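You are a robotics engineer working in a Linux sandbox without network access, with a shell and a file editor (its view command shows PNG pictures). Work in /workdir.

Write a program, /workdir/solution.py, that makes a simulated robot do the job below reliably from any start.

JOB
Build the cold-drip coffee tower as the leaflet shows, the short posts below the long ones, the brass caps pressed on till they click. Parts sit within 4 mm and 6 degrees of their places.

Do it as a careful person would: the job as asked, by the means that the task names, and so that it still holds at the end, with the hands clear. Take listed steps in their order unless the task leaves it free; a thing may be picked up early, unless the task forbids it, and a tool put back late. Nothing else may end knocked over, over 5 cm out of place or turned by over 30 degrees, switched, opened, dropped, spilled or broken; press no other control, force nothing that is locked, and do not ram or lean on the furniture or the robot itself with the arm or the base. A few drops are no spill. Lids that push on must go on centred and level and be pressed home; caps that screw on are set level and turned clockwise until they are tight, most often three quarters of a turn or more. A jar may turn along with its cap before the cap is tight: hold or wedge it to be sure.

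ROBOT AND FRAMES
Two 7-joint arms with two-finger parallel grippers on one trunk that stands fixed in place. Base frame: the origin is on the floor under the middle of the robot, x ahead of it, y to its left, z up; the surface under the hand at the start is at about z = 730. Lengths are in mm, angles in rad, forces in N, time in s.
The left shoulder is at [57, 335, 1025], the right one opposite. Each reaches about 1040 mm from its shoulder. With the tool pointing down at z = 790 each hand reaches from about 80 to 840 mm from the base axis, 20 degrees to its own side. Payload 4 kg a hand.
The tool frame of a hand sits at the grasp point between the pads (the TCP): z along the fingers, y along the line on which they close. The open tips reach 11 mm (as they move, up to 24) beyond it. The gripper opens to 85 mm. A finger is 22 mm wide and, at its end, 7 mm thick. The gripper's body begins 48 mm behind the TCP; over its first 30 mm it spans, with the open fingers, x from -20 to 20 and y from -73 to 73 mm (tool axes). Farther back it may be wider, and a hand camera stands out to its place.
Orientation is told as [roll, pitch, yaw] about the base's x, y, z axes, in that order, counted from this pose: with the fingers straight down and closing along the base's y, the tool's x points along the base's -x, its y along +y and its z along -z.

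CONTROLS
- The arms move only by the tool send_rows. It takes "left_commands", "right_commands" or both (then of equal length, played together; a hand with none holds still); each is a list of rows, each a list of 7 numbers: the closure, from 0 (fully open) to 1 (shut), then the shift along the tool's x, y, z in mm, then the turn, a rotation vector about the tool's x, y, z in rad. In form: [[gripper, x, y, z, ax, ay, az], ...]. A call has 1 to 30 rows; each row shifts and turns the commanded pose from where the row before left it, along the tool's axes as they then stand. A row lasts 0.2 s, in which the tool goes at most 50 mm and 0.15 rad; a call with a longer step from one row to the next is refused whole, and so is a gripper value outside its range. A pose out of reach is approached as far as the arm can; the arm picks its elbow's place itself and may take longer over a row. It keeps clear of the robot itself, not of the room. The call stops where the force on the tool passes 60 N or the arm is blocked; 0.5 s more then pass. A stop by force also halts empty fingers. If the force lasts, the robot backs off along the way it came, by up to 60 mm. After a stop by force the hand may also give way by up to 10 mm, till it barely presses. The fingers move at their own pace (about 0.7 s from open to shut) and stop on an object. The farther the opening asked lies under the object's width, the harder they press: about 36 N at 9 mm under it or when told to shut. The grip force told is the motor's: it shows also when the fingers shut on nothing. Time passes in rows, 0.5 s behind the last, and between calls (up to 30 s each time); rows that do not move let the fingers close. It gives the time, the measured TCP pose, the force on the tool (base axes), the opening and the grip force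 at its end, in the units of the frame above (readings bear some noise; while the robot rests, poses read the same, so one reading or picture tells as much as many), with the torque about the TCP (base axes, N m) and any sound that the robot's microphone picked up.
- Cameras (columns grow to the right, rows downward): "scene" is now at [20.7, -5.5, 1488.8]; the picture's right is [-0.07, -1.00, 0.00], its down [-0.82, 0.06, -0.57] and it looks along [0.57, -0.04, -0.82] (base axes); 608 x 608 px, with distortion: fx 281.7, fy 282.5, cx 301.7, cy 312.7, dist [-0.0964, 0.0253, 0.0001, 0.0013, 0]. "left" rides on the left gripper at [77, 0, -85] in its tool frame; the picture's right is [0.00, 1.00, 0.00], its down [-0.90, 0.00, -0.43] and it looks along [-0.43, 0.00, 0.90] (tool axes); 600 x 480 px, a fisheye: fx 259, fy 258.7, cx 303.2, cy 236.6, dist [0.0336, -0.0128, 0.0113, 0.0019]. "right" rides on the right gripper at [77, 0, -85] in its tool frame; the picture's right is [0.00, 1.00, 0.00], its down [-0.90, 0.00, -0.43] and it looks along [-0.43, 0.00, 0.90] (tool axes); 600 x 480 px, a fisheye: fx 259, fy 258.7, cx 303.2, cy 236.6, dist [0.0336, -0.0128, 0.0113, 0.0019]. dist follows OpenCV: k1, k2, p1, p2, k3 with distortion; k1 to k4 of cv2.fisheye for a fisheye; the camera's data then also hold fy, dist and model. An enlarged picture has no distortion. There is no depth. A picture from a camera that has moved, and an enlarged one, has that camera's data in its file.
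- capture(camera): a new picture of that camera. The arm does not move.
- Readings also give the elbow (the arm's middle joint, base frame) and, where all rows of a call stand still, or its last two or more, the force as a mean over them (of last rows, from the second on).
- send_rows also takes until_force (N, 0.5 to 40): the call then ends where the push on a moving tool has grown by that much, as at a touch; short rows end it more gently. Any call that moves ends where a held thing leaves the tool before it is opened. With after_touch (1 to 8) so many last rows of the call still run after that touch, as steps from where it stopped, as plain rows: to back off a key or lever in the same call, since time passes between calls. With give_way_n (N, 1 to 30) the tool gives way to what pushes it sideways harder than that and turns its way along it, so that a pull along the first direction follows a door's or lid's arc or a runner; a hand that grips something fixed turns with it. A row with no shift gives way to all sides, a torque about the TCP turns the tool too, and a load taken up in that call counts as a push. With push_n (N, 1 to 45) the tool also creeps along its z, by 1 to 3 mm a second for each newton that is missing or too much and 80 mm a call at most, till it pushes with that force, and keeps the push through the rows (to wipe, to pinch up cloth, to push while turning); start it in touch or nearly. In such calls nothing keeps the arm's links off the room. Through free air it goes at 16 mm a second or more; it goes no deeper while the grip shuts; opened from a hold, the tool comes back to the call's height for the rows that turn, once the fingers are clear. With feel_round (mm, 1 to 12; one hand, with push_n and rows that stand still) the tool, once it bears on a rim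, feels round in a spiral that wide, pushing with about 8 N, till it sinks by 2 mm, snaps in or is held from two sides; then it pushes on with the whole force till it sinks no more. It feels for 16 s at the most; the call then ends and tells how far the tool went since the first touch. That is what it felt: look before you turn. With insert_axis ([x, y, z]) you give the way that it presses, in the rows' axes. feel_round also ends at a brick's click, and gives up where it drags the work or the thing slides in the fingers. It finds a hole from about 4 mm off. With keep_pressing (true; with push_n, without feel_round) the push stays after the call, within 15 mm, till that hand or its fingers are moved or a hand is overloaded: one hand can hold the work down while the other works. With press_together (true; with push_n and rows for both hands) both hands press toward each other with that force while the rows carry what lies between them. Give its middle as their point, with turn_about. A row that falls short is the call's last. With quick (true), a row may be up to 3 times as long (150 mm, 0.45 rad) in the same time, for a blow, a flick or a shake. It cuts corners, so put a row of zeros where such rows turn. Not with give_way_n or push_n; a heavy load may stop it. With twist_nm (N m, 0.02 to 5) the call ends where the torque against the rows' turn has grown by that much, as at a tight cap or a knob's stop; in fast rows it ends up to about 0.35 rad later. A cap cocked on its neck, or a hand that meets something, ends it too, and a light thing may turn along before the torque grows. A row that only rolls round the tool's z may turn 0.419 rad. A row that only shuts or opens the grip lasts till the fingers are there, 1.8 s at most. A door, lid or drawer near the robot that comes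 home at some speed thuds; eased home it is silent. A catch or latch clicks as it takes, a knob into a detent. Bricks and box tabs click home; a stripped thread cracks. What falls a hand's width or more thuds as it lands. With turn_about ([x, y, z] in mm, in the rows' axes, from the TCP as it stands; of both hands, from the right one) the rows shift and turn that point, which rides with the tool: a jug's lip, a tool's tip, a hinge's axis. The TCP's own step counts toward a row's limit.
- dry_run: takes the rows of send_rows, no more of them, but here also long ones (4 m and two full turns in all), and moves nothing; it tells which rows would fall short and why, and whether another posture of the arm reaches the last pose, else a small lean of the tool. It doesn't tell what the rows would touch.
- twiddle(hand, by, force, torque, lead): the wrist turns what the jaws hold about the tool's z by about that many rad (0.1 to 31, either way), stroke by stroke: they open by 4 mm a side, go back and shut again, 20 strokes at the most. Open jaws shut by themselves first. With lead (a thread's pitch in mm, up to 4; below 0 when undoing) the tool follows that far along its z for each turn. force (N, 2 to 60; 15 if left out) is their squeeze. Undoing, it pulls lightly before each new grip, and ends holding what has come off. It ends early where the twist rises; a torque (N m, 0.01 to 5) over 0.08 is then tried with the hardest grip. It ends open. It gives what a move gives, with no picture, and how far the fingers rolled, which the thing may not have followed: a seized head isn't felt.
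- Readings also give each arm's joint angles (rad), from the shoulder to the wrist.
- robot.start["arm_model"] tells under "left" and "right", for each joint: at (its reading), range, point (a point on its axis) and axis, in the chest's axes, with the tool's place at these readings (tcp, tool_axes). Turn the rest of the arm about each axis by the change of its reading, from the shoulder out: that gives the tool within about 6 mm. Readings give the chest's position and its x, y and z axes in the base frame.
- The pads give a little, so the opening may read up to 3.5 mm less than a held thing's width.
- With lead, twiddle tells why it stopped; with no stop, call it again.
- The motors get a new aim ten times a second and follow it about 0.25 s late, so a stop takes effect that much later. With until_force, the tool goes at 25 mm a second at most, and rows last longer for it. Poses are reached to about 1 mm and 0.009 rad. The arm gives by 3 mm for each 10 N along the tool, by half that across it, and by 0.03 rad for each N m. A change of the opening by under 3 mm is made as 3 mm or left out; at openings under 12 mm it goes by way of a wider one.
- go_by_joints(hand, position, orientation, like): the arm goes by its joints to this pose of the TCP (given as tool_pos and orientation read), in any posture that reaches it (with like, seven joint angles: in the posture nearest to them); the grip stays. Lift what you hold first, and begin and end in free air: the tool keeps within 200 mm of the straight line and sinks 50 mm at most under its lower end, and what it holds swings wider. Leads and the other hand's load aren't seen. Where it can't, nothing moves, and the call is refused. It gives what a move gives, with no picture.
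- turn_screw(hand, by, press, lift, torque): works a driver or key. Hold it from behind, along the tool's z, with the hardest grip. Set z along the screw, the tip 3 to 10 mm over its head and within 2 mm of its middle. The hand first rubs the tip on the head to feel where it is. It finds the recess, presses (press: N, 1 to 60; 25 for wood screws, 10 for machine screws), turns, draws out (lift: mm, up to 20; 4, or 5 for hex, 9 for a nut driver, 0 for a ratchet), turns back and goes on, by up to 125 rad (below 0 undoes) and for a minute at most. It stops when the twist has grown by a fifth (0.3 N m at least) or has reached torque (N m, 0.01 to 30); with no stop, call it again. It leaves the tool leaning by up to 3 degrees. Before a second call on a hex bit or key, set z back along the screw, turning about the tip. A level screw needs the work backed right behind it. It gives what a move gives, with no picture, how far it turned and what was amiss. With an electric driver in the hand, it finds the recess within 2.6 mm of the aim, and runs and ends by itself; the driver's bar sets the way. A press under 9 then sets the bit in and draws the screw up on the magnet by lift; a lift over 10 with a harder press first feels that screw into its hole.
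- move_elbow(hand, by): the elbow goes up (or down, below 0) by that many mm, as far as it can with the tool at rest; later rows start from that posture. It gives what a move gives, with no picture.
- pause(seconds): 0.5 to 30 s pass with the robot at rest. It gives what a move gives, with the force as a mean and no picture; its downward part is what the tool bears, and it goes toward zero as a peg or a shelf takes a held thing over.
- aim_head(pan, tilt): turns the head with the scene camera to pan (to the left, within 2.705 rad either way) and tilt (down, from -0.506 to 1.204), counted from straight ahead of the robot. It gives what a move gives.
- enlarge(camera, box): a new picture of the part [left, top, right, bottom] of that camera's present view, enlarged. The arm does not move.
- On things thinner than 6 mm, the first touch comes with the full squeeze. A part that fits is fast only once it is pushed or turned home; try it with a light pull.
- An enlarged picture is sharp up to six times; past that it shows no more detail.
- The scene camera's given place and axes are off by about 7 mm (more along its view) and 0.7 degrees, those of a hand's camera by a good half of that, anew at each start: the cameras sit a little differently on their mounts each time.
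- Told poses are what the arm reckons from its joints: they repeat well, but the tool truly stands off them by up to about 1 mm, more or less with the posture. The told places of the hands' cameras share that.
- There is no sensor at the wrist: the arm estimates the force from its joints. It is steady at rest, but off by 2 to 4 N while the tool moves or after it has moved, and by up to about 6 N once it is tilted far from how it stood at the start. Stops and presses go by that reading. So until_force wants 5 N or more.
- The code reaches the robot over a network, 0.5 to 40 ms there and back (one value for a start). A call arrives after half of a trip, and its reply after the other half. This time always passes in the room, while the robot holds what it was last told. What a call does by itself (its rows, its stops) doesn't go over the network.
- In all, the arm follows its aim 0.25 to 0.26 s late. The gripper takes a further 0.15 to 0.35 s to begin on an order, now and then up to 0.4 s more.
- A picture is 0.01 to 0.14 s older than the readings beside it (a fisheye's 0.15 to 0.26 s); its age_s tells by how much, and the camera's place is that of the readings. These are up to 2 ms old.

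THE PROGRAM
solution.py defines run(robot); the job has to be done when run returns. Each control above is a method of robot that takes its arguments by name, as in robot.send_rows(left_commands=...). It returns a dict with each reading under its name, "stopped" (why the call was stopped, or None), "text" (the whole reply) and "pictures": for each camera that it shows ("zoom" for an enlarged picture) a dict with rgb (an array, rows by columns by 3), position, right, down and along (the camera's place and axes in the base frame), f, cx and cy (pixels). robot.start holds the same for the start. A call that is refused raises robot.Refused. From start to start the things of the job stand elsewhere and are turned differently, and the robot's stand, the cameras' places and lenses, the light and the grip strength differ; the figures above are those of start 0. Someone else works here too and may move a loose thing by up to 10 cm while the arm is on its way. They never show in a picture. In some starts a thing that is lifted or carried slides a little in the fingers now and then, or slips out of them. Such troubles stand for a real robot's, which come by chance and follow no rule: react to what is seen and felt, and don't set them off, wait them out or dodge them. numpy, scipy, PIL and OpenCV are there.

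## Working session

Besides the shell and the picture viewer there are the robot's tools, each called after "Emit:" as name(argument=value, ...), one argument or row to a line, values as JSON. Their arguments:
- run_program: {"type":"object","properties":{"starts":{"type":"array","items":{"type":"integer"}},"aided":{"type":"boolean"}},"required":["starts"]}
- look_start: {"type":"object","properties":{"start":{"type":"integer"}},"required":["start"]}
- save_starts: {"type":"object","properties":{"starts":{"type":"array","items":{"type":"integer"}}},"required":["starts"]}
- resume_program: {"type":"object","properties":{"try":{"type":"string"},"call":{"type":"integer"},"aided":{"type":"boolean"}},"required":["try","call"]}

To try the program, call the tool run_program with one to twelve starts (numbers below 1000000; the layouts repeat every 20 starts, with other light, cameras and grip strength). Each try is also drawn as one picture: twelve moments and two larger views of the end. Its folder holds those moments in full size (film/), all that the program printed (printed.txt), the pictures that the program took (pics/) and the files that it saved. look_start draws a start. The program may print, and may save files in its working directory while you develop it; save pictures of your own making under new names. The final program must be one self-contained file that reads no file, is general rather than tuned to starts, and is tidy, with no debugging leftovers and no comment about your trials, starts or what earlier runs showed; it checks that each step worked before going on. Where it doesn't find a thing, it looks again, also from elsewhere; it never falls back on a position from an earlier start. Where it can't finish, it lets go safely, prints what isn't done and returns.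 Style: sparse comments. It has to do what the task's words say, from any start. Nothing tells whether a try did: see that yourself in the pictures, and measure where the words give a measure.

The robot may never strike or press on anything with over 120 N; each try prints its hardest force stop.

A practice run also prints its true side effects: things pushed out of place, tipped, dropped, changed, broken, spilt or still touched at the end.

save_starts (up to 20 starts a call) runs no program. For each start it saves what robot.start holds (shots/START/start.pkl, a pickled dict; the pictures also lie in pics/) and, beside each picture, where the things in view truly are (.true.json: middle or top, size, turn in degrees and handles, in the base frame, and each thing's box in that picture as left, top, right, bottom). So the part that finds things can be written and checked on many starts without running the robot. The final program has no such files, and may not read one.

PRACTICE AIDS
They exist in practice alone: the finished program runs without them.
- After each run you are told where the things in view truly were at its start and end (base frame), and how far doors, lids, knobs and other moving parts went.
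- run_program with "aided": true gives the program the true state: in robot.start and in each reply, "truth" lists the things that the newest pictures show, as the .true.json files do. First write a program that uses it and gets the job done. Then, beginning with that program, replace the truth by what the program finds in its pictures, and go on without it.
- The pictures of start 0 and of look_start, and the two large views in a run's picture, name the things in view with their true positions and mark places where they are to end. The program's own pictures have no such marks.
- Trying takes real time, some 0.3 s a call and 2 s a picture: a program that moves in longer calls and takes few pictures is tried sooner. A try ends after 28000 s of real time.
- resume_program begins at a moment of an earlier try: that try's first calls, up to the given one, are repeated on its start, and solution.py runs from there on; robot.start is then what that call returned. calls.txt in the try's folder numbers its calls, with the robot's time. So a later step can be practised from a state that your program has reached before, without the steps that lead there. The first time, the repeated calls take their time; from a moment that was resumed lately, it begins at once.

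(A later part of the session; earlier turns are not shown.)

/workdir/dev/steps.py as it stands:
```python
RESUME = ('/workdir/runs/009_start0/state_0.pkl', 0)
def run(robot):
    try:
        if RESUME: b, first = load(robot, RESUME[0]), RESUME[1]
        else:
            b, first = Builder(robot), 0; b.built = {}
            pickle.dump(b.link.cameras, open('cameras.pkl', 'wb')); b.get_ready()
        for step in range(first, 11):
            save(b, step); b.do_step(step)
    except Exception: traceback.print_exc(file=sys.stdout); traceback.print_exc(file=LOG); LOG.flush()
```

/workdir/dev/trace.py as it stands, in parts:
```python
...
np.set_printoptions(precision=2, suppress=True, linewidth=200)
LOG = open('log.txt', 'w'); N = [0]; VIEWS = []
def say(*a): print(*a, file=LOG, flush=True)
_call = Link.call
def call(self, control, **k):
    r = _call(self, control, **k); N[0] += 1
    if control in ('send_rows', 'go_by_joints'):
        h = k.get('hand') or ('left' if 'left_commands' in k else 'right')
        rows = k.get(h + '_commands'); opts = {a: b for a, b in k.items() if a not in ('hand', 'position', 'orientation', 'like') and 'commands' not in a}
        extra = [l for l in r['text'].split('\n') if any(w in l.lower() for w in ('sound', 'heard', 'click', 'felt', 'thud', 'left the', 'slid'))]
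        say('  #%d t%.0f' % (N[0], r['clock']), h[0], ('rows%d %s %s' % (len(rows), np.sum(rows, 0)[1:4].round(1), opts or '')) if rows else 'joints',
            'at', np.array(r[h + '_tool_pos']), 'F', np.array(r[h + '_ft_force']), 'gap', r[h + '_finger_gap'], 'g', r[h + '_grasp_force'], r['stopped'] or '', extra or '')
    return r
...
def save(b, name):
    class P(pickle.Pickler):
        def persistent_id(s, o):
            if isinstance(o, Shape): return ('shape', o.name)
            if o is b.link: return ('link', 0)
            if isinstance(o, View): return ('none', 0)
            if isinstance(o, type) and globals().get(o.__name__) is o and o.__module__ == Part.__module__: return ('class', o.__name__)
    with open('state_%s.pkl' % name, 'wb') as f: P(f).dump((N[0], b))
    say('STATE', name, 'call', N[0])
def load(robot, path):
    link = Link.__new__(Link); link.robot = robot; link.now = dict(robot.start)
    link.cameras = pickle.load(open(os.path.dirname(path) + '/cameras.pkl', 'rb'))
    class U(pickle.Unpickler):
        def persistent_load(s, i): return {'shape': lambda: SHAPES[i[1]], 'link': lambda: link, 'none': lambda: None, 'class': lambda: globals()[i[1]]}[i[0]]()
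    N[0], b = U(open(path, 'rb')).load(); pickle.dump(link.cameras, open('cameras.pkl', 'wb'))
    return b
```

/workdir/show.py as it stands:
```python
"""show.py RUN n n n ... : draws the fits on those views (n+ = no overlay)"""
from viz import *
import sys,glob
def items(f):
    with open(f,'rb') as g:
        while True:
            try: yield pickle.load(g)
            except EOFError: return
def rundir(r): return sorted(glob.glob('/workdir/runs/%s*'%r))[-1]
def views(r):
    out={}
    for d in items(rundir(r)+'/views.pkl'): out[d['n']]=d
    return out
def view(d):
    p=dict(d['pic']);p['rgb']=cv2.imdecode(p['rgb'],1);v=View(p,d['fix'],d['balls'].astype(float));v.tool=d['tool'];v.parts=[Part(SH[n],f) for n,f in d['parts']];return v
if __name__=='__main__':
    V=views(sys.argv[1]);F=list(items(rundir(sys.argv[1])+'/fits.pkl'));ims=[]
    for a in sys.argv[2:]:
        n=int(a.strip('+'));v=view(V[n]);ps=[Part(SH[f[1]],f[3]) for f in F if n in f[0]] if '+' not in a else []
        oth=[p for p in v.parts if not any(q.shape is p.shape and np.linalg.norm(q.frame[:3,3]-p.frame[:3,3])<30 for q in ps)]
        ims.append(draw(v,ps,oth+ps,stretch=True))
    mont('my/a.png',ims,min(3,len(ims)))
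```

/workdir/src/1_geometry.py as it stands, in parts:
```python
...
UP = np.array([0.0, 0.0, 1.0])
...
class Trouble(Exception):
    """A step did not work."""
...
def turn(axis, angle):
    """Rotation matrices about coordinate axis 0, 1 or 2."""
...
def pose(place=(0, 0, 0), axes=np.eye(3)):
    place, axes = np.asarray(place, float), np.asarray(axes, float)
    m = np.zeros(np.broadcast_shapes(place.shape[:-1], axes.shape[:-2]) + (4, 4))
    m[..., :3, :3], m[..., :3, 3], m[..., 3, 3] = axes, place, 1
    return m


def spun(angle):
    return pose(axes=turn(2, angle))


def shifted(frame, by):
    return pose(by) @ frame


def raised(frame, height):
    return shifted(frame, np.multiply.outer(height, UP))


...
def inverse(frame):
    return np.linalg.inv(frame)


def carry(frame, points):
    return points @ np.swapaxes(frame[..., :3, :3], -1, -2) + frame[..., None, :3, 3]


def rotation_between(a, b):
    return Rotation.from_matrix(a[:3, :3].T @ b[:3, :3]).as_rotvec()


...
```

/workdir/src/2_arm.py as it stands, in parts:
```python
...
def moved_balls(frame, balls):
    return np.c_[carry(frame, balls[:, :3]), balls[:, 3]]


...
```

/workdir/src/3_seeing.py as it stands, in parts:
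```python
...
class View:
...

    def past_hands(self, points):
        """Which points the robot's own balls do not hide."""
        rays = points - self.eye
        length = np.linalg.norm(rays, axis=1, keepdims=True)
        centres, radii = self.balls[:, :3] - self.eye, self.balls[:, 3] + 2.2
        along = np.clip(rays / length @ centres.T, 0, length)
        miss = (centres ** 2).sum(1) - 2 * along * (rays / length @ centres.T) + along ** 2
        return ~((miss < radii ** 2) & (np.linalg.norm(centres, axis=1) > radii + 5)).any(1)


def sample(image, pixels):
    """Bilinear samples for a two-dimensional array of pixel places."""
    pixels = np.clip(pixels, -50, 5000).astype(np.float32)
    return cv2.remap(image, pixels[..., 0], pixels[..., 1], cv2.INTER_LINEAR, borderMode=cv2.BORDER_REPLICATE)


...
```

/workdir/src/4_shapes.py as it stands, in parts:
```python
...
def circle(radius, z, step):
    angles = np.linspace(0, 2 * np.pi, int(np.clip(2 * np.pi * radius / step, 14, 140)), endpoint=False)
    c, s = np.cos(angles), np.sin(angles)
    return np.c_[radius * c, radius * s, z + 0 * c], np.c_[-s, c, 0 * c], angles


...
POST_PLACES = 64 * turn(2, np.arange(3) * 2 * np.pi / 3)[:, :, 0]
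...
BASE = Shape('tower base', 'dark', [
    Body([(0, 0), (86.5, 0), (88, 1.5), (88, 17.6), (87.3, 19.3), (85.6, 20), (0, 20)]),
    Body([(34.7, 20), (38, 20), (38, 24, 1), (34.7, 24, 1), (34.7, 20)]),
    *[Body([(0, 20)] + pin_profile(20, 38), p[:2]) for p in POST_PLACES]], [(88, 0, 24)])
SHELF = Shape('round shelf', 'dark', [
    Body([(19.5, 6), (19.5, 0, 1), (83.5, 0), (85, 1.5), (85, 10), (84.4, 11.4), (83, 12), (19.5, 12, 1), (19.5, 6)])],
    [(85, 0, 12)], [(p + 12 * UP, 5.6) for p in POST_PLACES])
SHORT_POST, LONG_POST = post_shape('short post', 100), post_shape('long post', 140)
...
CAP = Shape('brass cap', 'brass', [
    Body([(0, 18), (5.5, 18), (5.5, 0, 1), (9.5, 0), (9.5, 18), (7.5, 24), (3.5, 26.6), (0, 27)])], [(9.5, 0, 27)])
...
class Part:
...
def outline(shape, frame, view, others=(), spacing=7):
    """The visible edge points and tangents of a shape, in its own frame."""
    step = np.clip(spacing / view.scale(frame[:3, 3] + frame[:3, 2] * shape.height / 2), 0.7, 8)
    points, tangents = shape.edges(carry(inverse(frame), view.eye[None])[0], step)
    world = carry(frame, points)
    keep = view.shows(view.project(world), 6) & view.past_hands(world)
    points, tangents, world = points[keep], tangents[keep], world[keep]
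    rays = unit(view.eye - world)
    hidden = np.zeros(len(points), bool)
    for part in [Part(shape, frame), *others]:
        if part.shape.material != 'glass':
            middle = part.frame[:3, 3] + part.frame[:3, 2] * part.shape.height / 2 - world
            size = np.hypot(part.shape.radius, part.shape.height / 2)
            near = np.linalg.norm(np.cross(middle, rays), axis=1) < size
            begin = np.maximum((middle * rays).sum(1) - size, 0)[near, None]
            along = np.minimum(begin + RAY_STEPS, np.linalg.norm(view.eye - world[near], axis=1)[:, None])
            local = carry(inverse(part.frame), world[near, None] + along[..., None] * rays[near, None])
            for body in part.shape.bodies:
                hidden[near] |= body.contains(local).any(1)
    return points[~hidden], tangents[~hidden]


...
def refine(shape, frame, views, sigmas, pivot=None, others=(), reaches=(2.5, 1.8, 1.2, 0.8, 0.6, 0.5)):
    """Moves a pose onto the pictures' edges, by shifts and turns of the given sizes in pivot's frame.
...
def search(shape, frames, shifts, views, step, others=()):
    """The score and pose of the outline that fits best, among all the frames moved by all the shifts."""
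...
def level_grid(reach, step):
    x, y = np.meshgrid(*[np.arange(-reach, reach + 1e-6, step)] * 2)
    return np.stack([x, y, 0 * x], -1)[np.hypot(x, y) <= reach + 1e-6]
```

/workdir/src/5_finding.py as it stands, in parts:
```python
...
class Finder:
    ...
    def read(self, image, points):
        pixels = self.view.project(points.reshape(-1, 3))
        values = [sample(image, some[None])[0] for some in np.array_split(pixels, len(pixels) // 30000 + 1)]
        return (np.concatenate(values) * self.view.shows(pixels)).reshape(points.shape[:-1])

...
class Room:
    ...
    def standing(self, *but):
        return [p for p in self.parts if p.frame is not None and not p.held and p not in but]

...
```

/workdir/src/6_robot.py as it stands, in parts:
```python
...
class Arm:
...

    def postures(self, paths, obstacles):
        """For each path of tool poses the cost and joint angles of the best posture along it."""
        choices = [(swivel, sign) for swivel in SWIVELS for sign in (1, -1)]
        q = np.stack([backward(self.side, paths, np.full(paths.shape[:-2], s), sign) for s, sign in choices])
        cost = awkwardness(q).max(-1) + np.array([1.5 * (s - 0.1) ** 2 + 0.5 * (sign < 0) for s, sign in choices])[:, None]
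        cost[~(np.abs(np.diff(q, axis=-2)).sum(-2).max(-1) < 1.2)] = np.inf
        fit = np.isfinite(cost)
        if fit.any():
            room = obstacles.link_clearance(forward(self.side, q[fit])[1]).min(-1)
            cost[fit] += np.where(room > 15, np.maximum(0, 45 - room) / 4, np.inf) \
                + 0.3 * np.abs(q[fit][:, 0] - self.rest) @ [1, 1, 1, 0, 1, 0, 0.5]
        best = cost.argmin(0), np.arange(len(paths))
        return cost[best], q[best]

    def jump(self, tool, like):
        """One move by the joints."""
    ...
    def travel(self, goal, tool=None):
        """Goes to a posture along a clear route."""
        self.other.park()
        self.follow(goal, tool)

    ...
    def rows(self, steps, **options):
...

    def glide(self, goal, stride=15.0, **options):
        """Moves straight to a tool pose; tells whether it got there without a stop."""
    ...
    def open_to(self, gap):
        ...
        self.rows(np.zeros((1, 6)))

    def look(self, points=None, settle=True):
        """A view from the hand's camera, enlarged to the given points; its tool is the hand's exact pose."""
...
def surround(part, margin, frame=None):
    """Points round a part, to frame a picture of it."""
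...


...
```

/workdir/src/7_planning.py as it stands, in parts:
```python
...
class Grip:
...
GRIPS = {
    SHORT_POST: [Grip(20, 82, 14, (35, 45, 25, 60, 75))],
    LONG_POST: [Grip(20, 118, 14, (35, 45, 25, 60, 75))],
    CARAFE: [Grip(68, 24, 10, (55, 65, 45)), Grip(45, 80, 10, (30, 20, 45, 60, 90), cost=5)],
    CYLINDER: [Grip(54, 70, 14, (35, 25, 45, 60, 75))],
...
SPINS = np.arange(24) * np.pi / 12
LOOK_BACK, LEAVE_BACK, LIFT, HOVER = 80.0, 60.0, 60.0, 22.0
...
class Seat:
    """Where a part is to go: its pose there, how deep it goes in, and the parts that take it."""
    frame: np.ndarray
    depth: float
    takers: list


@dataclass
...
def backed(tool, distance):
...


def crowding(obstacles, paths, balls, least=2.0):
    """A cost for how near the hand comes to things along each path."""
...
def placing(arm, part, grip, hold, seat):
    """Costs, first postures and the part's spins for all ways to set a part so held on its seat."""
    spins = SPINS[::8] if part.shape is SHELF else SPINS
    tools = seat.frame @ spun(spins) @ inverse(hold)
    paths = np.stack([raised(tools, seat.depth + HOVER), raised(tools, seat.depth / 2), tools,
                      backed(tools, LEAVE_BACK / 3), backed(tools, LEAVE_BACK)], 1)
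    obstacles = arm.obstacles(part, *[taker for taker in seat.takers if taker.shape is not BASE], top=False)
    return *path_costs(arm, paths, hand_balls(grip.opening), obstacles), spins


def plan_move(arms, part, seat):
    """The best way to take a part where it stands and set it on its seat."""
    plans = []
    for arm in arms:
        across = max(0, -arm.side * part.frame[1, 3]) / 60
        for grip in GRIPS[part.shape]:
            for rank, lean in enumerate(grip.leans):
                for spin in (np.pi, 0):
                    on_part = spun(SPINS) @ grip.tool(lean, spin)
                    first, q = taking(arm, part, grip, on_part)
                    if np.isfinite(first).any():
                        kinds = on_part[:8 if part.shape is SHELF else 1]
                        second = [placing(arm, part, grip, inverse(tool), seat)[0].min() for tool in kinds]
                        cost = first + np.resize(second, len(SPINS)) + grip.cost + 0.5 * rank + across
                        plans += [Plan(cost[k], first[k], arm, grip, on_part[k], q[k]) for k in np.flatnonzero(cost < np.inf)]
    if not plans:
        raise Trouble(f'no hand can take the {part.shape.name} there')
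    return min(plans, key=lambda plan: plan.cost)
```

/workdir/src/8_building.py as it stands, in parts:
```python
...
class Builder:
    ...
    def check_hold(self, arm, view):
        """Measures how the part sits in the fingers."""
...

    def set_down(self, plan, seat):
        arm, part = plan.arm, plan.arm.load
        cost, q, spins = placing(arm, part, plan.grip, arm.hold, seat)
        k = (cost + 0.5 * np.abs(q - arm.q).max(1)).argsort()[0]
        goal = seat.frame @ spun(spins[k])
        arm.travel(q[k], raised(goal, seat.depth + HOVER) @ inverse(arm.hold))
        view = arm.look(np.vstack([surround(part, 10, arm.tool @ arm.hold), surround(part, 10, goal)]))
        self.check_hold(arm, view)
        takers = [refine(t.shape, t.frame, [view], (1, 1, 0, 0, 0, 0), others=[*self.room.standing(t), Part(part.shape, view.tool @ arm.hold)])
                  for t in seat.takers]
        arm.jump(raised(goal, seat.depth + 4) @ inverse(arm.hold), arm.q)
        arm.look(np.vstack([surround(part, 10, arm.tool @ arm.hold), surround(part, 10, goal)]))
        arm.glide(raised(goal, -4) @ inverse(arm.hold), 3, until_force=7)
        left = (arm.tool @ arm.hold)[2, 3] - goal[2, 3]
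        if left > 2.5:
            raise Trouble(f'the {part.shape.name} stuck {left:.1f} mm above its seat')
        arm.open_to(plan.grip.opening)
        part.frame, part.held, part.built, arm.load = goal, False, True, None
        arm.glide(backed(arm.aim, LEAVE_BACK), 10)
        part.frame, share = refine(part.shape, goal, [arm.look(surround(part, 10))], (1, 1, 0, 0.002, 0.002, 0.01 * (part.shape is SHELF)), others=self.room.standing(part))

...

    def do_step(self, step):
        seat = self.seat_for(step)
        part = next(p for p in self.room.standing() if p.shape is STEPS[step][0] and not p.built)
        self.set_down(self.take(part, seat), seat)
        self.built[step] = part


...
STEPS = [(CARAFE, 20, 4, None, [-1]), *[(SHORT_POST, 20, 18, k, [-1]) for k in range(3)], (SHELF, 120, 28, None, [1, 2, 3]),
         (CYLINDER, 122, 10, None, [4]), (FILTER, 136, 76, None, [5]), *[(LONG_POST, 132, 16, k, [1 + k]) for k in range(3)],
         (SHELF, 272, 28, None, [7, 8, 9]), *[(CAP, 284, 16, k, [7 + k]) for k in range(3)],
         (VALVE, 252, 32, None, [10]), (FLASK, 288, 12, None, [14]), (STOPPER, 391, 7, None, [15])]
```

View /workdir/my/a.png

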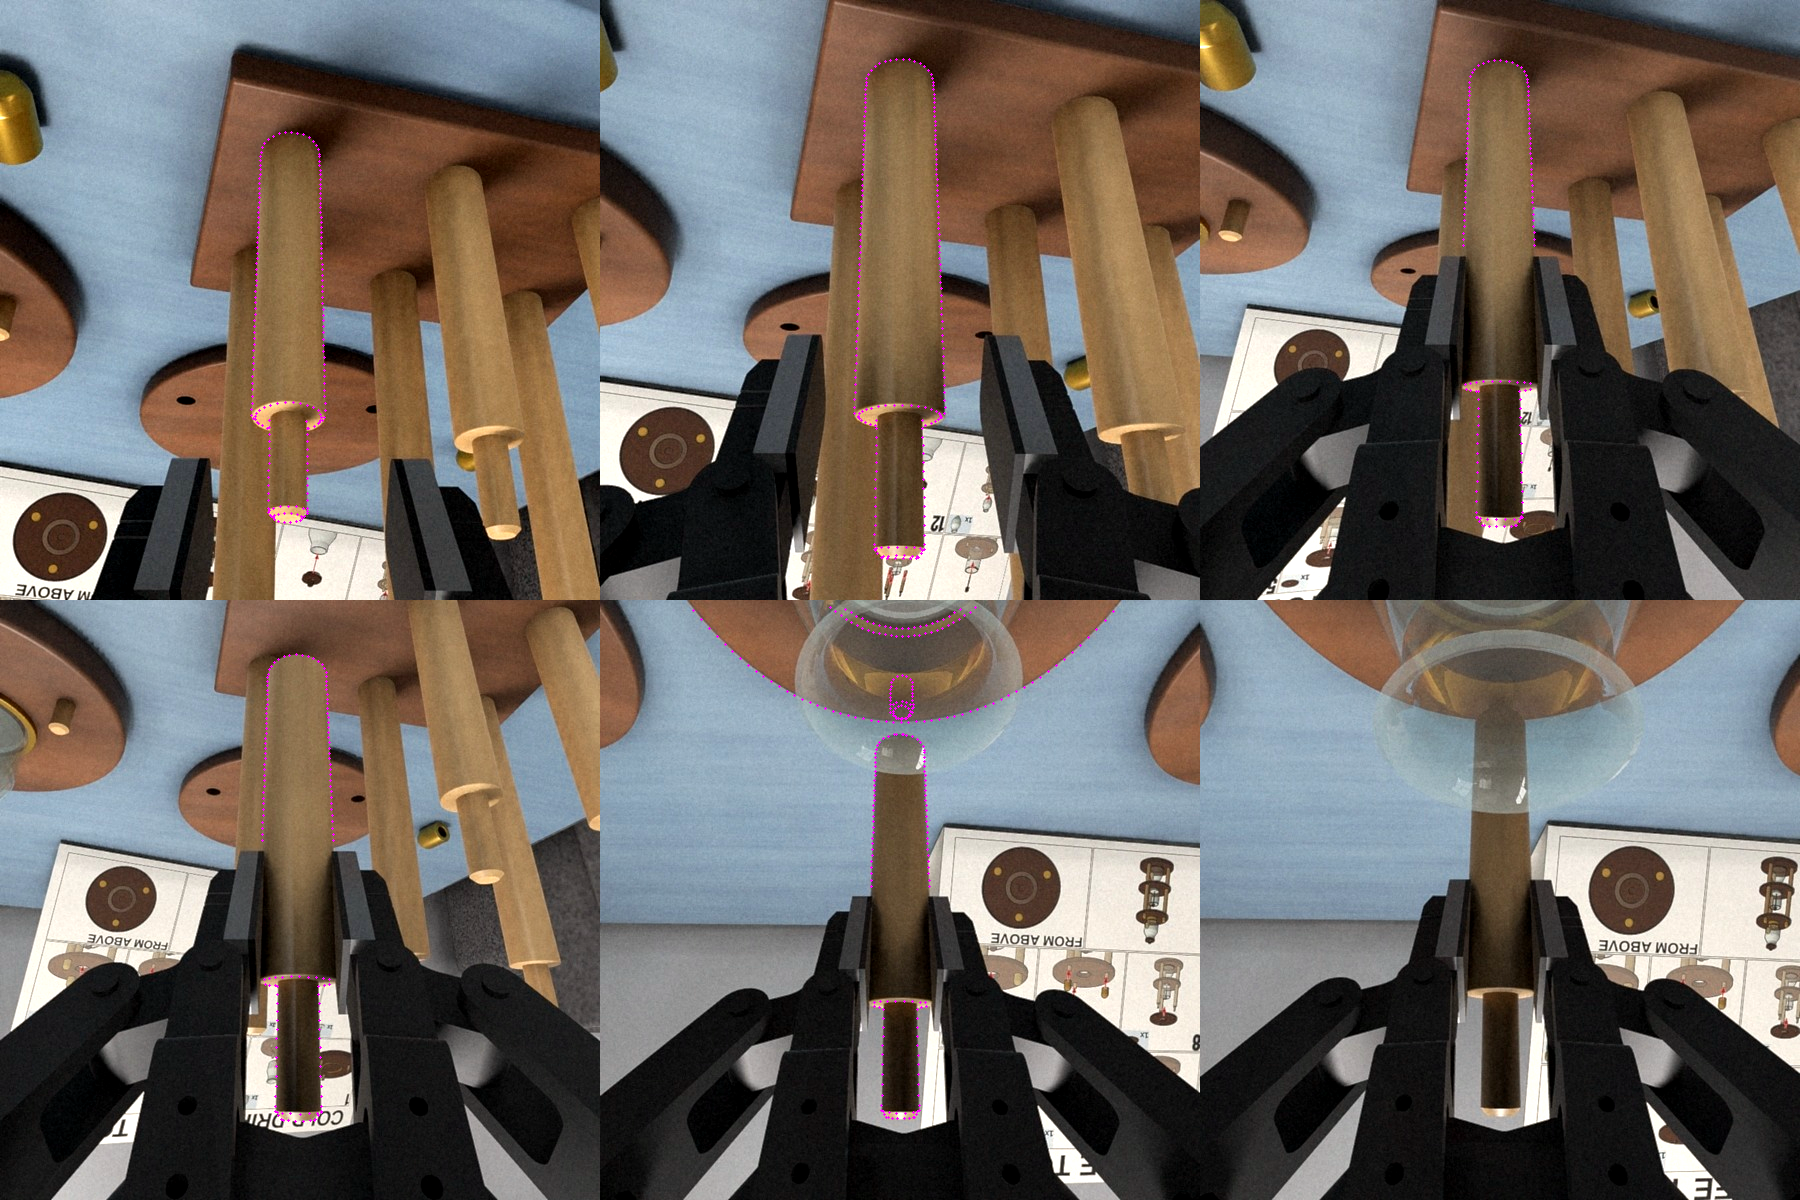

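```bash
cd /workdir
python3 - <<'E'
s=open('src/3_seeing.py').read()
a=s.index('    def past_hands');b=s.index('def sample')
s=s[:a].rstrip()+'''


def in_sight(eye, points, balls):
    """Which points the balls do not hide."""
    rays = points - eye
    length = np.linalg.norm(rays, axis=1, keepdims=True)
    centres, radii = balls[:, :3] - eye, balls[:, 3] + 2.2
    along = np.clip(rays / length @ centres.T, 0, length)
    miss = (centres ** 2).sum(1) - 2 * along * (rays / length @ centres.T) + along ** 2
    return ~((miss < radii ** 2) & (np.linalg.norm(centres, axis=1) > radii + 5)).any(1)


'''+s[b:]
open('src/3_seeing.py','w').write(s)
s=open('src/4_shapes.py').read()
s=s.replace("view.past_hands(world)","in_sight(view.eye, world, view.balls)")
open('src/4_shapes.py','w').write(s)
s=open('src/7_planning.py').read()
s=s.replace("(35, 45, 25, 60, 75))],\n    LONG","(20, 30, 40, 60, 75))],\n    LONG").replace("118, 14, (35, 45, 25, 60, 75)","118, 14, (20, 30, 40, 60, 75)")
s=s.replace("+ 0.5 * rank + across","+ rank + across + 6 * (spin == 0)")
s=s.replace("Grip(45, 80, 10","Grip(47.5, 80, 10")
s=s.replace('''    takers: list
''','''    takers: list
    mouth: np.ndarray       # points on the rims or pins that it has to meet
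''')
s+='''

def peeking(arm, goal, seat, posture):
    """A tool pose near the one over the seat from which the camera sees the seat past the held part."""
    over, radius = raised(goal, seat.depth + HOVER) @ inverse(arm.hold), arm.load.shape.radius
    shifts = np.array([turn(2, way) @ [far * (radius + 12), 0, high] for way in SPINS[::2]
                       for far in (0.4, 0.8, 1.3, 1.8) for high in (0, 40)])
    tools, balls, obstacles = shifted(over, shifts), arm.balls(), arm.obstacles()
    seen = np.array([in_sight((tool @ arm.mount)[:3, 3], seat.mouth, moved_balls(tool, balls)).mean() for tool in tools])
    paths = np.stack([tools, shifted(over, shifts / 2)], 1)
    cost, q = arm.postures(paths, obstacles, near=posture)
    cost += crowding(obstacles, paths, balls, least=5) / 2 + np.linalg.norm(shifts, axis=1) / 15 - 25 * seen
    return (tools[cost.argmin()], q[cost.argmin(), 0]) if cost.min() < np.inf else (over, posture)
'''
open('src/7_planning.py','w').write(s)
s=open('src/6_robot.py').read()
s=s.replace("def postures(self, paths, obstacles):","def postures(self, paths, obstacles, near=None):")
s=s.replace("""        best = cost.argmin(0)""","""            cost[fit] += 0 if near is None else 8 * np.abs(q[fit][:, 0] - near).max(1)
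        best = cost.argmin(0)""")
open('src/6_robot.py','w').write(s)
s=open('src/8_building.py').read()
a=s.index('    def set_down');b=s.index('    def do_step')
s=s[:a]+'''    def aim_at(self, arm, view, goal, seat):
        """The goal, moved by as much as the view shows the takers to stand off their places."""
        held, offsets = Part(arm.load.shape, view.tool @ arm.hold), []
        for taker, nominal in seat.takers:
            others = [*self.room.standing(taker), held]
            if len(outline(taker.shape, taker.frame, view, others)[0]) >= 30:
                frame = search(taker.shape, [taker.frame], level_grid(4, 1), [view], 1, others)[1]
                frame, share = refine(taker.shape, frame, [view], (1, 1, 0, 0, 0, 0.01 * (taker.shape is BASE)), others=others)
                if share > 0.35:
                    taker.frame = frame
                    offsets.append(frame[:3, 3] - nominal[:3, 3] if len(seat.takers) > 1
                                   else (frame @ inverse(nominal) @ goal - goal)[:3, 3])
        return shifted(goal, np.mean(offsets, 0) * [1, 1, 0]) if offsets else goal

    def set_down(self, plan, seat):
        arm, part = plan.arm, plan.arm.load
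        cost, q, spins = placing(arm, part, plan.grip, arm.hold, seat)
        k = (cost + 0.5 * np.abs(q - arm.q).max(1)).argsort()[0]
        goal = seat.frame @ spun(spins[k])
        tool, posture = peeking(arm, goal, seat, q[k])
        arm.travel(posture, tool)
        view = arm.look(np.vstack([surround(part, 6, arm.tool @ arm.hold), *[seat.mouth + d for d in level_grid(20, 20)]]))
        self.check_hold(arm, view)
        goal = self.aim_at(arm, view, goal, seat)
        arm.glide(raised(goal, seat.depth + HOVER) @ inverse(arm.hold))
        arm.jump(raised(goal, seat.depth + 4) @ inverse(arm.hold), arm.q)
        view = arm.look(surround(part, 10, arm.tool @ arm.hold))
        print_error(view.tool @ arm.hold, raised(goal, seat.depth + 4))

        def left():
            return (arm.tool @ arm.hold)[2, 3] - goal[2, 3]

        arm.glide(raised(goal, -6) @ inverse(arm.hold), 4, until_force=12)
        if left() > 2.5:
            arm.rows(np.zeros((2, 6)), push_n=10, feel_round=4, insert_axis=(-arm.tool[2, :3]).tolist())
            arm.aim = arm.tool
        if left() > 2.5:
            raise Trouble(f'the {part.shape.name} stuck {left():.1f} mm above its seat')
        say('LEFT', left())
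        arm.open_to(plan.grip.opening)
        part.frame, part.held, part.built, arm.load = goal, False, True, None
        arm.glide(backed(arm.aim, LEAVE_BACK), 10)
        part.frame, share = refine(part.shape, goal, [arm.look(surround(part, 10))], (1, 1, 0, 0, 0, 0.01 * (part.shape is SHELF)), others=self.room.standing(part))

    def nominal(self, step):
        """Where a step's part belongs, given the base as it now stands."""
        if step < 0:
            return self.room.base.frame
        _, height, _, place, _ = STEPS[step]
        return self.room.base.frame @ pose(UP * height + (0 if place is None else self.post_places[place]))

    def seat_for(self, step):
        shape, _, depth, _, takers = STEPS[step]
        frame = self.nominal(step)
        rim = circle(shape.hull[0][0] if shape not in (SHELF, SHORT_POST, LONG_POST, CAP) else 5, depth, 8)[0]
        mouth = np.vstack([rim + place for place in POST_PLACES]) if shape is SHELF else rim
        return Seat(frame, depth, [(self.built[k] if k >= 0 else self.room.base, self.nominal(k)) for k in takers], carry(frame, mouth))

'''+s[b:]
open('src/8_building.py','w').write(s)
s=open('src/7_planning.py').read()
s=s.replace("[taker for taker in seat.takers if","[taker for taker, _ in seat.takers if")
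open('src/7_planning.py','w').write(s)
s=open('dev/trace.py').read()
s=s.replace("    r = _call(self, control, **k); N[0] += 1","    t0 = time.time(); r = _call(self, control, **k); N[0] += 1; SPENT[control] = SPENT.get(control, 0) + np.array([1, time.time() - t0])\n    if 'feel_round' in k or 'push_n' in k: say('   ', r['text'].split('\\nclock')[0][:420])")
s=s.replace("LOG = open","SPENT = {}; T0 = time.time()\ndef print_error(a, b): say('    aim error', a[:3, 3] - b[:3, 3], np.degrees(rotation_between(b, a)))\nLOG = open")
s=s.replace("say('STATE', name, 'call', N[0])","say('STATE', name, 'call', N[0], 'real %.0f' % (time.time() - T0), {k: v.round().tolist() for k, v in SPENT.items()})")
s=s.replace("r['stopped'] or '', extra","(r['stopped'] or '').split('): ')[-1][:45], extra")
open('dev/trace.py','w').write(s)
s=open('dev/steps.py').read()
s=s.replace("        for step in","        b.post_places = getattr(b, 'post_places', POST_PLACES[np.argsort(-carry(b.room.base.frame, POST_PLACES)[:, 0])])\n        for step in")
s=s.replace("009_start0/state_0.pkl', 0","010_start0/state_1.pkl', 1")
open('dev/steps.py','w').write(s)
E
./build.sh trace steps; sed -n '1,3p;80,84p' runs/010_start0/calls.txt
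```

```text
1 4.7 s go_by_joints
2 8.8 s go_by_joints
3 9.8 s aim_head
80 130.6 s send_rows
81 131.6 s pause
82 131.6 s enlarge
83 135.6 s go_by_joints
84 138.2 s go_by_joints
```

Emit:
resume_program(
  try="runs/010_start0",
  call=82,
)

```text
start 0: the program ran to its end; ended at 512 s after 282 calls; force stops 0; side effects: none; picture: runs/011_start0/film.png
truly, at the start (base frame, mm): tower base middle [640.0, -45.0, 749.0], turned -90.0 degrees; glass carafe middle [494.0, -209.0, 773.0], turned -103.0 degrees; short post middle [478.0, 220.0, 808.0], turned -84.0 degrees; short post middle [484.0, 160.0, 808.0], turned -84.0 degrees; short post middle [491.0, 100.0, 808.0], turned -84.0 degrees; round shelf middle [705.0, 170.0, 736.0], turned -75.0 degrees; long post middle [537.0, 226.0, 828.0], turned -84.0 degrees; long post middle [544.0, 166.0, 828.0], turned -84.0 degrees; long post middle [551.0, 107.0, 828.0], turned -84.0 degrees; round shelf middle [678.0, -253.0, 736.0], turned -112.0 degrees; glass cylinder middle [480.0, -60.0, 775.0], turned 80.0 degrees; coffee filter middle [631.0, -492.0, 772.0], turned -9.0 degrees; drip valve middle [506.0, -307.0, 754.0], turned -166.0 degrees; water flask middle [687.0, -415.0, 811.0], turned -90.0 degrees; flask stopper middle [507.0, -396.0, 745.0], turned 8.0 degrees; brass cap middle [704.0, 313.0, 739.0], turned 169.0 degrees
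truly, at the end (base frame, mm): tower base middle [640.0, -45.0, 749.0], turned -90.0 degrees; glass carafe middle [640.0, -44.0, 793.0], turned -134.0 degrees; short post middle [608.0, -101.0, 814.0], turned 151.0 degrees; short post middle [608.0, 10.0, 814.0], turned -149.0 degrees; round shelf middle [640.0, -46.0, 1008.0], turned -90.0 degrees; long post middle [609.0, -101.0, 946.0], turned -104.0 degrees; long post middle [608.0, 10.0, 946.0], turned -74.0 degrees; long post middle [704.0, -45.0, 946.0], turned -29.0 degrees; round shelf middle [641.0, -45.0, 856.0], turned -90.0 degrees; glass cylinder middle [640.0, -46.0, 895.0], turned 81.0 degrees; coffee filter middle [641.0, -46.0, 909.0], turned 96.0 degrees; drip valve middle [506.0, -307.0, 754.0], turned -166.0 degrees; water flask middle [687.0, -415.0, 811.0], turned -90.0 degrees; flask stopper middle [507.0, -396.0, 745.0], turned 8.0 degrees; brass cap middle [704.0, 313.0, 739.0], turned 169.0 degrees; brass cap middle [452.0, 355.0, 739.0], turned 114.0 degrees
```

```bash
cd /workdir; grep -v ' joints at' runs/011_start0/log.txt | cut -c1-200 | head -120
```

```text
STATE 1 call 82 real 47 {}
PLAN short post [487. 102. 744.] left cost 2.3 w20 lean 20 head 50 [ 0.45  0.61 -0.51  1.63  0.69  1.15 -2.12]
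  #85 t147 l rows1 [0. 0. 0.]  at [466.5  77.5 910.7] F [ 1.7 -0.3 -0.5] gap 34.0 g 0.0  
    fit [87] short post [490.46 100.27 744.  ] moved [-0.55  0.23  0.  ] rot [0. 0. 0.] share 0.87
  #88 t150 l rows4 [ 1.5  3.8 55.5]  at [482.3  90.9 858.8] F [-0.3 -1.2  0.8] gap 34.0 g 0.0  
    fit [90] short post [490.39 100.26 744.  ] moved [-0.07 -0.01  0.  ] rot [0. 0. 0.] share 0.87
  #91 t153 l rows5 [-0. -0. 25.] {'until_force': 8} at [488.3  98.2 835.7] F [-0.2 -0.2  1.3] gap 34.0 g 0.0  
  #92 t154 l rows1 [0. 0. 0.]  at [488.3  98.2 835.9] F [-0.1 -0.1  1.7] gap 19.2 g 35.5  
    fit [94] short post [490.39 100.33 744.  ] moved [-0.    0.06  0.  ] rot [-0.3 -0.3 -0. ] share 0.84
  #95 t157 l rows8 [ 20.5   0.  -56.4]  at [488.6  98.2 895.8] F [-0.2 -0.9 -2.9] gap 19.2 g 35.4  
    fit [97] short post [490.21 100.56 803.03] moved [-0.03  0.04 -0.  ] rot [-0.  0. -0.] share 0.86
    fit [101] short post [695.8  -59.95 790.22] moved [0.07 0.05 0.  ] rot [ 0. -0. -0.] share 0.86
    fit [101] tower base [639.53 -44.17 730.  ] moved [ 0.33 -0.27  0.  ] rot [ 0.   0.  -0.1] share 0.86
  #102 t166 l rows2 [ 11.2 -13.3   4.1]  at [700.4 -45.8 881.9] F [-0.6 -1.7 -0.3] gap 19.2 g 35.7  
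    aim error [-0.24 -0.08  0.03] [-0.13 -0.11  0.1 ]
  #106 t170 l rows8 [-9.5  0.1 26.3] {'until_force': 12} at [700.9 -45.9 841.8] F [-1.5  1.5  9.1] gap 19.2 g 35.5  
LEFT -0.10701399667971145
  #107 t172 l rows1 [0. 0. 0.]  at [700.7 -45.8 841.7] F [0.8 0.5 1.7] gap 34.0 g 0.0  
  #108 t173 l rows6 [  0.   0. -60.]  at [681.  -50.5 892.8] F [ 0.2 -0.3 -0.4] gap 34.0 g 0.0  
    fit [110] short post [703.48 -44.66 750.  ] moved [-0.05 -0.12  0.  ] rot [ 0.  0. -0.] share 0.79
STATE 2 call 110 real 125 {'go_by_joints': [5.0, 30.0], 'send_rows': [9.0, 25.0], 'pause': [7.0, 13.0], 'enlarge': [7.0, 6.0]}
PLAN short post [481. 161. 744.] left cost 1.8 w20 lean 20 head 35 [ 0.22  0.48 -0.63  1.89  0.79  0.95 -1.9 ]
  #113 t181 l rows1 [0. 0. 0.]  at [455.5 143.5 910.9] F [0.5 0.1 0.8] gap 34.0 g 0.1  
    fit [115] short post [483.62 159.98 744.  ] moved [-0.5   0.17  0.  ] rot [0. 0. 0.] share 0.84
  #116 t184 l rows4 [ 1.2  2.5 55.4]  at [473.7 153.2 858.3] F [-0.5  0.7  1.8] gap 34.0 g 0.0  
    fit [118] short post [483.66 160.03 744.  ] moved [0.03 0.06 0.  ] rot [0. 0. 0.] share 0.87
  #119 t186 l rows5 [ 0.1 -0.  25. ] {'until_force': 8} at [480.5 157.9 835.2] F [-0.9  0.  -0.1] gap 34.0 g 0.1  
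  #120 t188 l rows1 [0. 0. 0.]  at [480.5 157.9 835.3] F [-0.8 -0.2  0.2] gap 19.9 g 36.4  
    fit [122] short post [483.63 160.31 744.01] moved [-0.02  0.27  0.01] rot [-0.3 -0.2  0. ] share 0.85
  #123 t191 l rows8 [ 20.5   0.  -56.4]  at [480.6 158.6 895.1] F [ 0.1 -0.4 -1.9] gap 19.9 g 36.1  
    fit [125] short post [483.86 160.61 803.82] moved [-0.11  0.03 -0.  ] rot [ 0.   0.1 -0. ] share 0.82
    fit [129] short post [607.13  29.02 789.71] moved [0.07 0.13 0.  ] rot [ 0.1 -0.1  0. ] share 0.83
    fit [129] tower base [639.37 -44.25 730.  ] moved [-0.16 -0.07  0.  ] rot [0. 0. 0.] share 0.95
  #130 t203 l rows2 [ 8.3 15.4  2.9]  at [603.7  12.3 880.3] F [1.5 1.6 1.2] gap 19.9 g 35.7  
    aim error [-0.79 -0.42 -0.4 ] [-0.06 -0.18  0.26]
  #134 t207 l rows8 [-9.5  0.1 26.3] {'until_force': 12} at [604.   12.5 841.1] F [-1.8  0.9 11.3] gap 19.9 g 35.6  
LEFT -0.0726124901507319
  #135 t209 l rows1 [0. 0. 0.]  at [604.   12.7 841.1] F [ 0.7 -0.5  2.6] gap 34.4 g 0.1  
  #136 t210 l rows6 [ -0.   0. -60.]  at [585.9  23.4 890.7] F [ 2.   0.  -2.1] gap 34.4 g 0.1  
    fit [138] short post [607.27  11.28 750.  ] moved [-0.37 -0.06  0.  ] rot [ 0.  0. -0.] share 0.85
STATE 3 call 138 real 199 {'go_by_joints': [10.0, 57.0], 'send_rows': [18.0, 50.0], 'pause': [14.0, 25.0], 'enlarge': [14.0, 12.0]}
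PLAN short post [476. 221. 744.] left cost 1.7 w20 lean 20 head 20 [-0.12  0.38 -0.79  2.1   0.86  0.75 -1.6 ]
  #141 t220 l rows1 [0. 0. 0.]  at [446.6 210.1 910.8] F [ 1.  -0.4  0.3] gap 34.4 g 0.0  
    fit [143] short post [476.86 219.91 744.  ] moved [-0.37  0.35  0.  ] rot [0. 0. 0.] share 0.80
  #144 t222 l rows4 [ 0.6  1.5 55.2]  at [465.2 215.4 859. ] F [-0.2 -0.2  0.8] gap 34.4 g 0.1  
    fit [146] short post [477.2  220.11 744.  ] moved [0.34 0.2  0.  ] rot [0. 0. 0.] share 0.88
  #147 t225 l rows5 [ 0.4 -0.1 25.1] {'until_force': 8} at [473.7 218.5 835.5] F [0.2 0.9 1.3] gap 34.4 g 0.1  
  #148 t226 l rows1 [0. 0. 0.]  at [473.5 218.8 835.7] F [0.1 0.8 0.6] gap 19.2 g 32.8  
    fit [150] short post [477.14 220.19 744.  ] moved [-0.06  0.08  0.  ] rot [-0.2 -0.1  0. ] share 0.86
  #151 t229 l rows8 [ 20.5   0.  -56.4]  at [474.1 218.7 895.5] F [ 0.2 -0.3 -1.1] gap 19.2 g 32.9  
    fit [153] short post [477.54 220.3  803.9 ] moved [-0.02  0.12 -0.  ] rot [ 0.1  0.  -0. ] share 0.86
    fit [157] short post [597.83 -84.54 789.99] moved [ 0.09 -0.05  0.  ] rot [-0.  -0.1  0. ] share 0.84
    fit [157] tower base [640.5 -44.3 730. ] moved [ 0.13 -0.06  0.  ] rot [0. 0. 0.] share 0.87
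  #158 t244 l rows2 [ 11.4 -13.7   4.2]  at [608.9 -95.8 881.3] F [-0.3  0.4 -0.4] gap 19.2 g 32.3  
    aim error [ 0.32 -0.14  0.62] [ 0.25 -0.11  0.04]
  #162 t248 l rows8 [-9.5  0.  26.3] {'until_force': 12} at [609.7 -96.  841.4] F [-1.1  0.8  8.8] gap 19.2 g 33.0  
LEFT -0.2437387425363795
  #163 t250 l rows1 [0. 0. 0.]  at [609.6 -95.8 841.3] F [ 0.6 -0.4  2.2] gap 34.0 g 0.1  
  #164 t252 l rows6 [ -0.  -0. -60.]  at [614.  -76.5 891.2] F [ 0.4  0.5 -0.2] gap 34.0 g 0.0  
    fit [166] short post [608.53 -99.57 750.  ] moved [0.27 0.02 0.  ] rot [0. 0. 0.] share 0.84
STATE 4 call 166 real 283 {'go_by_joints': [15.0, 91.0], 'send_rows': [27.0, 79.0], 'pause': [21.0, 37.0], 'enlarge': [21.0, 18.0]}
PLAN round shelf [ 677. -253.  730.] right cost 0.6 w68 lean 0 head 0 [ 0.14  0.83 -0.    1.32  0.    0.99  1.31]
  #169 t266 r rows1 [0. 0. 0.]  at [ 626.5 -247.1  827.8] F [-0.9  0.8  0.1] gap 85.2 g 0.1  
    fit [171] round shelf [ 678.14 -252.75  730.  ] moved [-0.75  0.5   0.  ] rot [0.  0.  0.1] share 0.92
  #172 t269 r rows4 [ 0.5  0.7 55. ]  at [ 627.9 -246.7  773.1] F [0.6 0.4 0. ] gap 85.2 g 0.1  
    fit [174] round shelf [ 678.33 -252.87  730.  ] moved [ 0.2  -0.13  0.  ] rot [ 0.  0. -0.] share 0.83
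  #175 t272 r rows5 [-0.1  0.2 25. ] {'until_force': 8} at [ 627.4 -246.9  747.6] F [0.7 0.8 1.2] gap 85.2 g 0.1  
  #176 t273 r rows1 [0. 0. 0.]  at [ 627.4 -246.8  747.7] F [0.2 0.6 1.3] gap 68.0 g 35.7  
    fit [178] round shelf [ 678.47 -252.43  730.28] moved [0.13 0.45 0.28] rot [-0.1 -0.3  0.2] share 0.91
  #179 t276 r rows8 [  0.   0. -60.]  at [ 627.5 -247.2  808.2] F [ 0.2  0.3 -2. ] gap 68.0 g 35.7  
    fit [181] round shelf [ 678.25 -252.93  789.97] moved [-0.08 -0.05  0.05] rot [ 0.  -0.1 -0.1] share 0.92
    fit [185] round shelf [660.15 -77.73 900.28] moved [-0.1   0.08  0.03] rot [-0. -0. -0.] share 0.85
    fit [185] short post [608.37  11.31 750.  ] moved [0.1  0.03 0.  ] rot [0. 0. 0.] share 0.70
  #186 t283 r rows3 [ 37.4 -10.7   0.1]  at [590.6 -57.2 918.1] F [ 0.7 -0.4 -1.9] gap 68.0 g 36.0  
    aim error [0.42 0.04 0.58] [-0.15  0.15 -0.06]
  #190 t287 r rows10 [ 0.   0.4 38. ] {'until_force': 12} at [591.4 -57.2 867.7] F [-1.9 -0.8  8. ] gap 68.0 g 36.1  
LEFT 0.21811200643503525
  #191 t289 r rows1 [0. 0. 0.]  at [591.3 -57.4 867.7] F [-0.4 -0.1  0.8] gap 85.2 g 0.1  
  #192 t291 r rows6 [ -0.   0. -60.]  at [590.9 -57.2 922.2] F [ 0.2  0.5 -0.6] gap 85.2 g 0.0  
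    fit [194] round shelf [640.86 -44.66 850.  ] moved [ 0.73 -0.4   0.  ] rot [ 0.  0. -0.] share 0.51
STATE 5 call 194 real 363 {'go_by_joints': [20.0, 114.0], 'send_rows': [36.0, 109.0], 'pause': [28.0, 50.0], 'enlarge': [28.0, 25.0]}
PLAN glass cylinder [476. -58. 730.] right cost 1.0 w54 lean 35 head 75 [ 0.14  0.5  -0.    2.11 -1.17  0.61  2.18]
  #197 t300 r rows1 [0. 0. 0.]  at [ 463.4 -106.1  870.6] F [ 0.5  2.1 -0.6] gap 68.4 g 0.0  
    fit [199] glass cylinder [480.65 -60.35 730.  ] moved [ 0.15 -0.35  0.  ] rot [0. 0. 0.] share 0.76
  #200 t302 r rows4 [-0.5  5.  54.7]  at [475.6 -77.1 825.3] F [-0.8  1.6 -1.5] gap 68.4 g 0.1  
    fit [202] glass cylinder [480.07 -60.35 730.  ] moved [-0.58 -0.01  0.  ] rot [0. 0. 0.] share 0.87
  #203 t305 r rows5 [-0.1 -0.6 24.9] {'until_force': 8} at [478.7 -63.7 805. ] F [-0.7  1.1 -0.9] gap 68.4 g 0.0  
  #204 t306 r rows1 [0. 0. 0.]  at [478.6 -63.7 805.1] F [-0.7  1.1 -0.3] gap 53.5 g 36.3  
    fit [206] glass cylinder [480.23 -60.46 729.99] moved [ 0.16 -0.11 -0.01] rot [-0.2  0.1 -0. ] share 0.88
  #207 t309 r rows8 [ 34.4   0.  -49.1]  at [479.3 -63.3 865.3] F [ 0.5  1.7 -2.2] gap 53.5 g 35.9  
    fit [209] glass cylinder [480.61 -60.57 789.6 ] moved [-0.03 -0.04 -0.  ] rot [-0.  0.  0.] share 0.87
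    fit [213] glass cylinder [ 676.33 -104.84  883.84] moved [ 0.01  0.01 -0.01] rot [-0.2  0.   0. ] share 0.80
    fit [213] round shelf [640.77 -44.59 850.  ] moved [-0.09  0.07  0.  ] rot [0. 0. 0.] share 0.92
  #214 t317 r rows5 [ 40.  -49.5  28.2]  at [639.5 -48.6 959.1] F [ 0.8  0.6 -1.8] gap 53.5 g 35.4  
    aim error [ 0.76 -0.17  0.04] [-0.2  -0.23  0.08]
  #218 t321 r rows6 [-11.6  -0.1  16.3] {'until_force': 12} at [639.6 -47.5 925. ] F [-0.5  0.9  5.7] gap 53.5 g 35.9  
LEFT -1.8646939622773289
  #219 t322 r rows1 [0. 0. 0.]  at [639.4 -47.5 925. ] F [0.1 1.6 0.6] gap 67.6 g 0.1  
  #220 t324 r rows7 [  0.   0. -60.]  at [630.1 -81.9 970.2] F [-1.3  1.5 -0.8] gap 67.6 g 0.0  
    fit [222] glass cylinder [641.15 -44.53 852.  ] moved [0.39 0.05 0.  ] rot [ 0.  0. -0.] share 0.77
STATE 6 call 222 real 434 {'go_by_joints': [25.0, 134.0], 'send_rows': [45.0, 138.0], 'pause': [35.0, 62.0], 'enlarge': [35.0, 31.0]}
PLAN coffee filter [ 631. -494.  730.] right cost 7.0 w14 lean 45 head -45 [ 0.11  0.58 -0.    2.1  -1.42 -0.59  0.67]
  #225 t334 r rows1 [0. 0. 0.]  at [ 582.1 -444.7  876.7] F [ 1.  -0.8 -0.6] gap 25.6 g 0.1  
    fit [227] coffee filter [ 632.2  -491.78  730.  ] moved [-0.3   0.22  0.  ] rot [0. 0. 0.] share 0.86
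  #228 t336 r rows4 [-0.3 -2.1 54.7]  at [ 610.5 -470.3  837.9] F [ 0.3 -1.  -0.4] gap 25.6 g 0.0  
    fit [230] coffee filter [ 631.71 -491.03  730.  ] moved [-0.49  0.75  0.  ] rot [0. 0. 0.] share 0.97
  #231 t339 r rows5 [-0.6 -0.2 24.4] {'until_force': 8} at [ 623.2 -483.   820. ] F [ 0.  -1.2 -0.3] gap 25.6 g 0.0  
  #232 t340 r rows1 [0. 0. 0.]  at [ 623.1 -483.   819.9] F [ 0.1 -1.  -0.1] gap 13.9 g 36.0  
    fit [234] coffee filter [ 631.52 -490.65  730.  ] moved [-0.19  0.38  0.  ] rot [-0.2  0.3  0. ] share 0.93
  #235 t344 r rows8 [ 42.4   0.  -42.4]  at [ 623.1 -482.2  880.7] F [-0.1 -1.  -1.3] gap 13.9 g 35.9  
    fit [237] coffee filter [ 631.14 -490.57  790.4 ] moved [-0.05 -0.06 -0.01] rot [-0.   0.1  0. ] share 0.96
    fit [241] coffee filter [608.86 -97.74 963.88] moved [-0.69  0.38  0.  ] rot [ 0.2  0.4 -0. ] share 0.95
    fit [241] glass cylinder [640.66 -44.74 852.  ] moved [0.51 0.79 0.  ] rot [0. 0. 0.] share 0.61
  #242 t357 r rows5 [44.2  0.2 44.5]  at [ 634.7  -54.7 1053.5] F [-0.2  2.  -2.6] gap 13.9 g 36.1  
    aim error [ 0.46  0.14 -0.3 ] [-0.03  0.05 -0.19]
  #246 t364 r rows22 [-61.1  -0.1  60.5] {'until_force': 12} at [635.9 -54.8 956.6] F [-1.5  1.3 10.2] gap 13.9 g 35.8  
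LEFT 1.1003941872855876
  #247 t366 r rows1 [0. 0. 0.]  at [635.6 -54.6 956.8] F [-0.2  3.  -0.2] gap 25.2 g 0.1  
  #248 t367 r rows6 [  0.   0. -60.]  at [613.3 -92.  990.8] F [ 0.7  1.9 -1.3] gap 25.6 g 0.0  
    fit [250] coffee filter [641.42 -45.02 866.  ] moved [ 0.75 -0.28  0.  ] rot [ 0.  0. -0.] share 0.96
```

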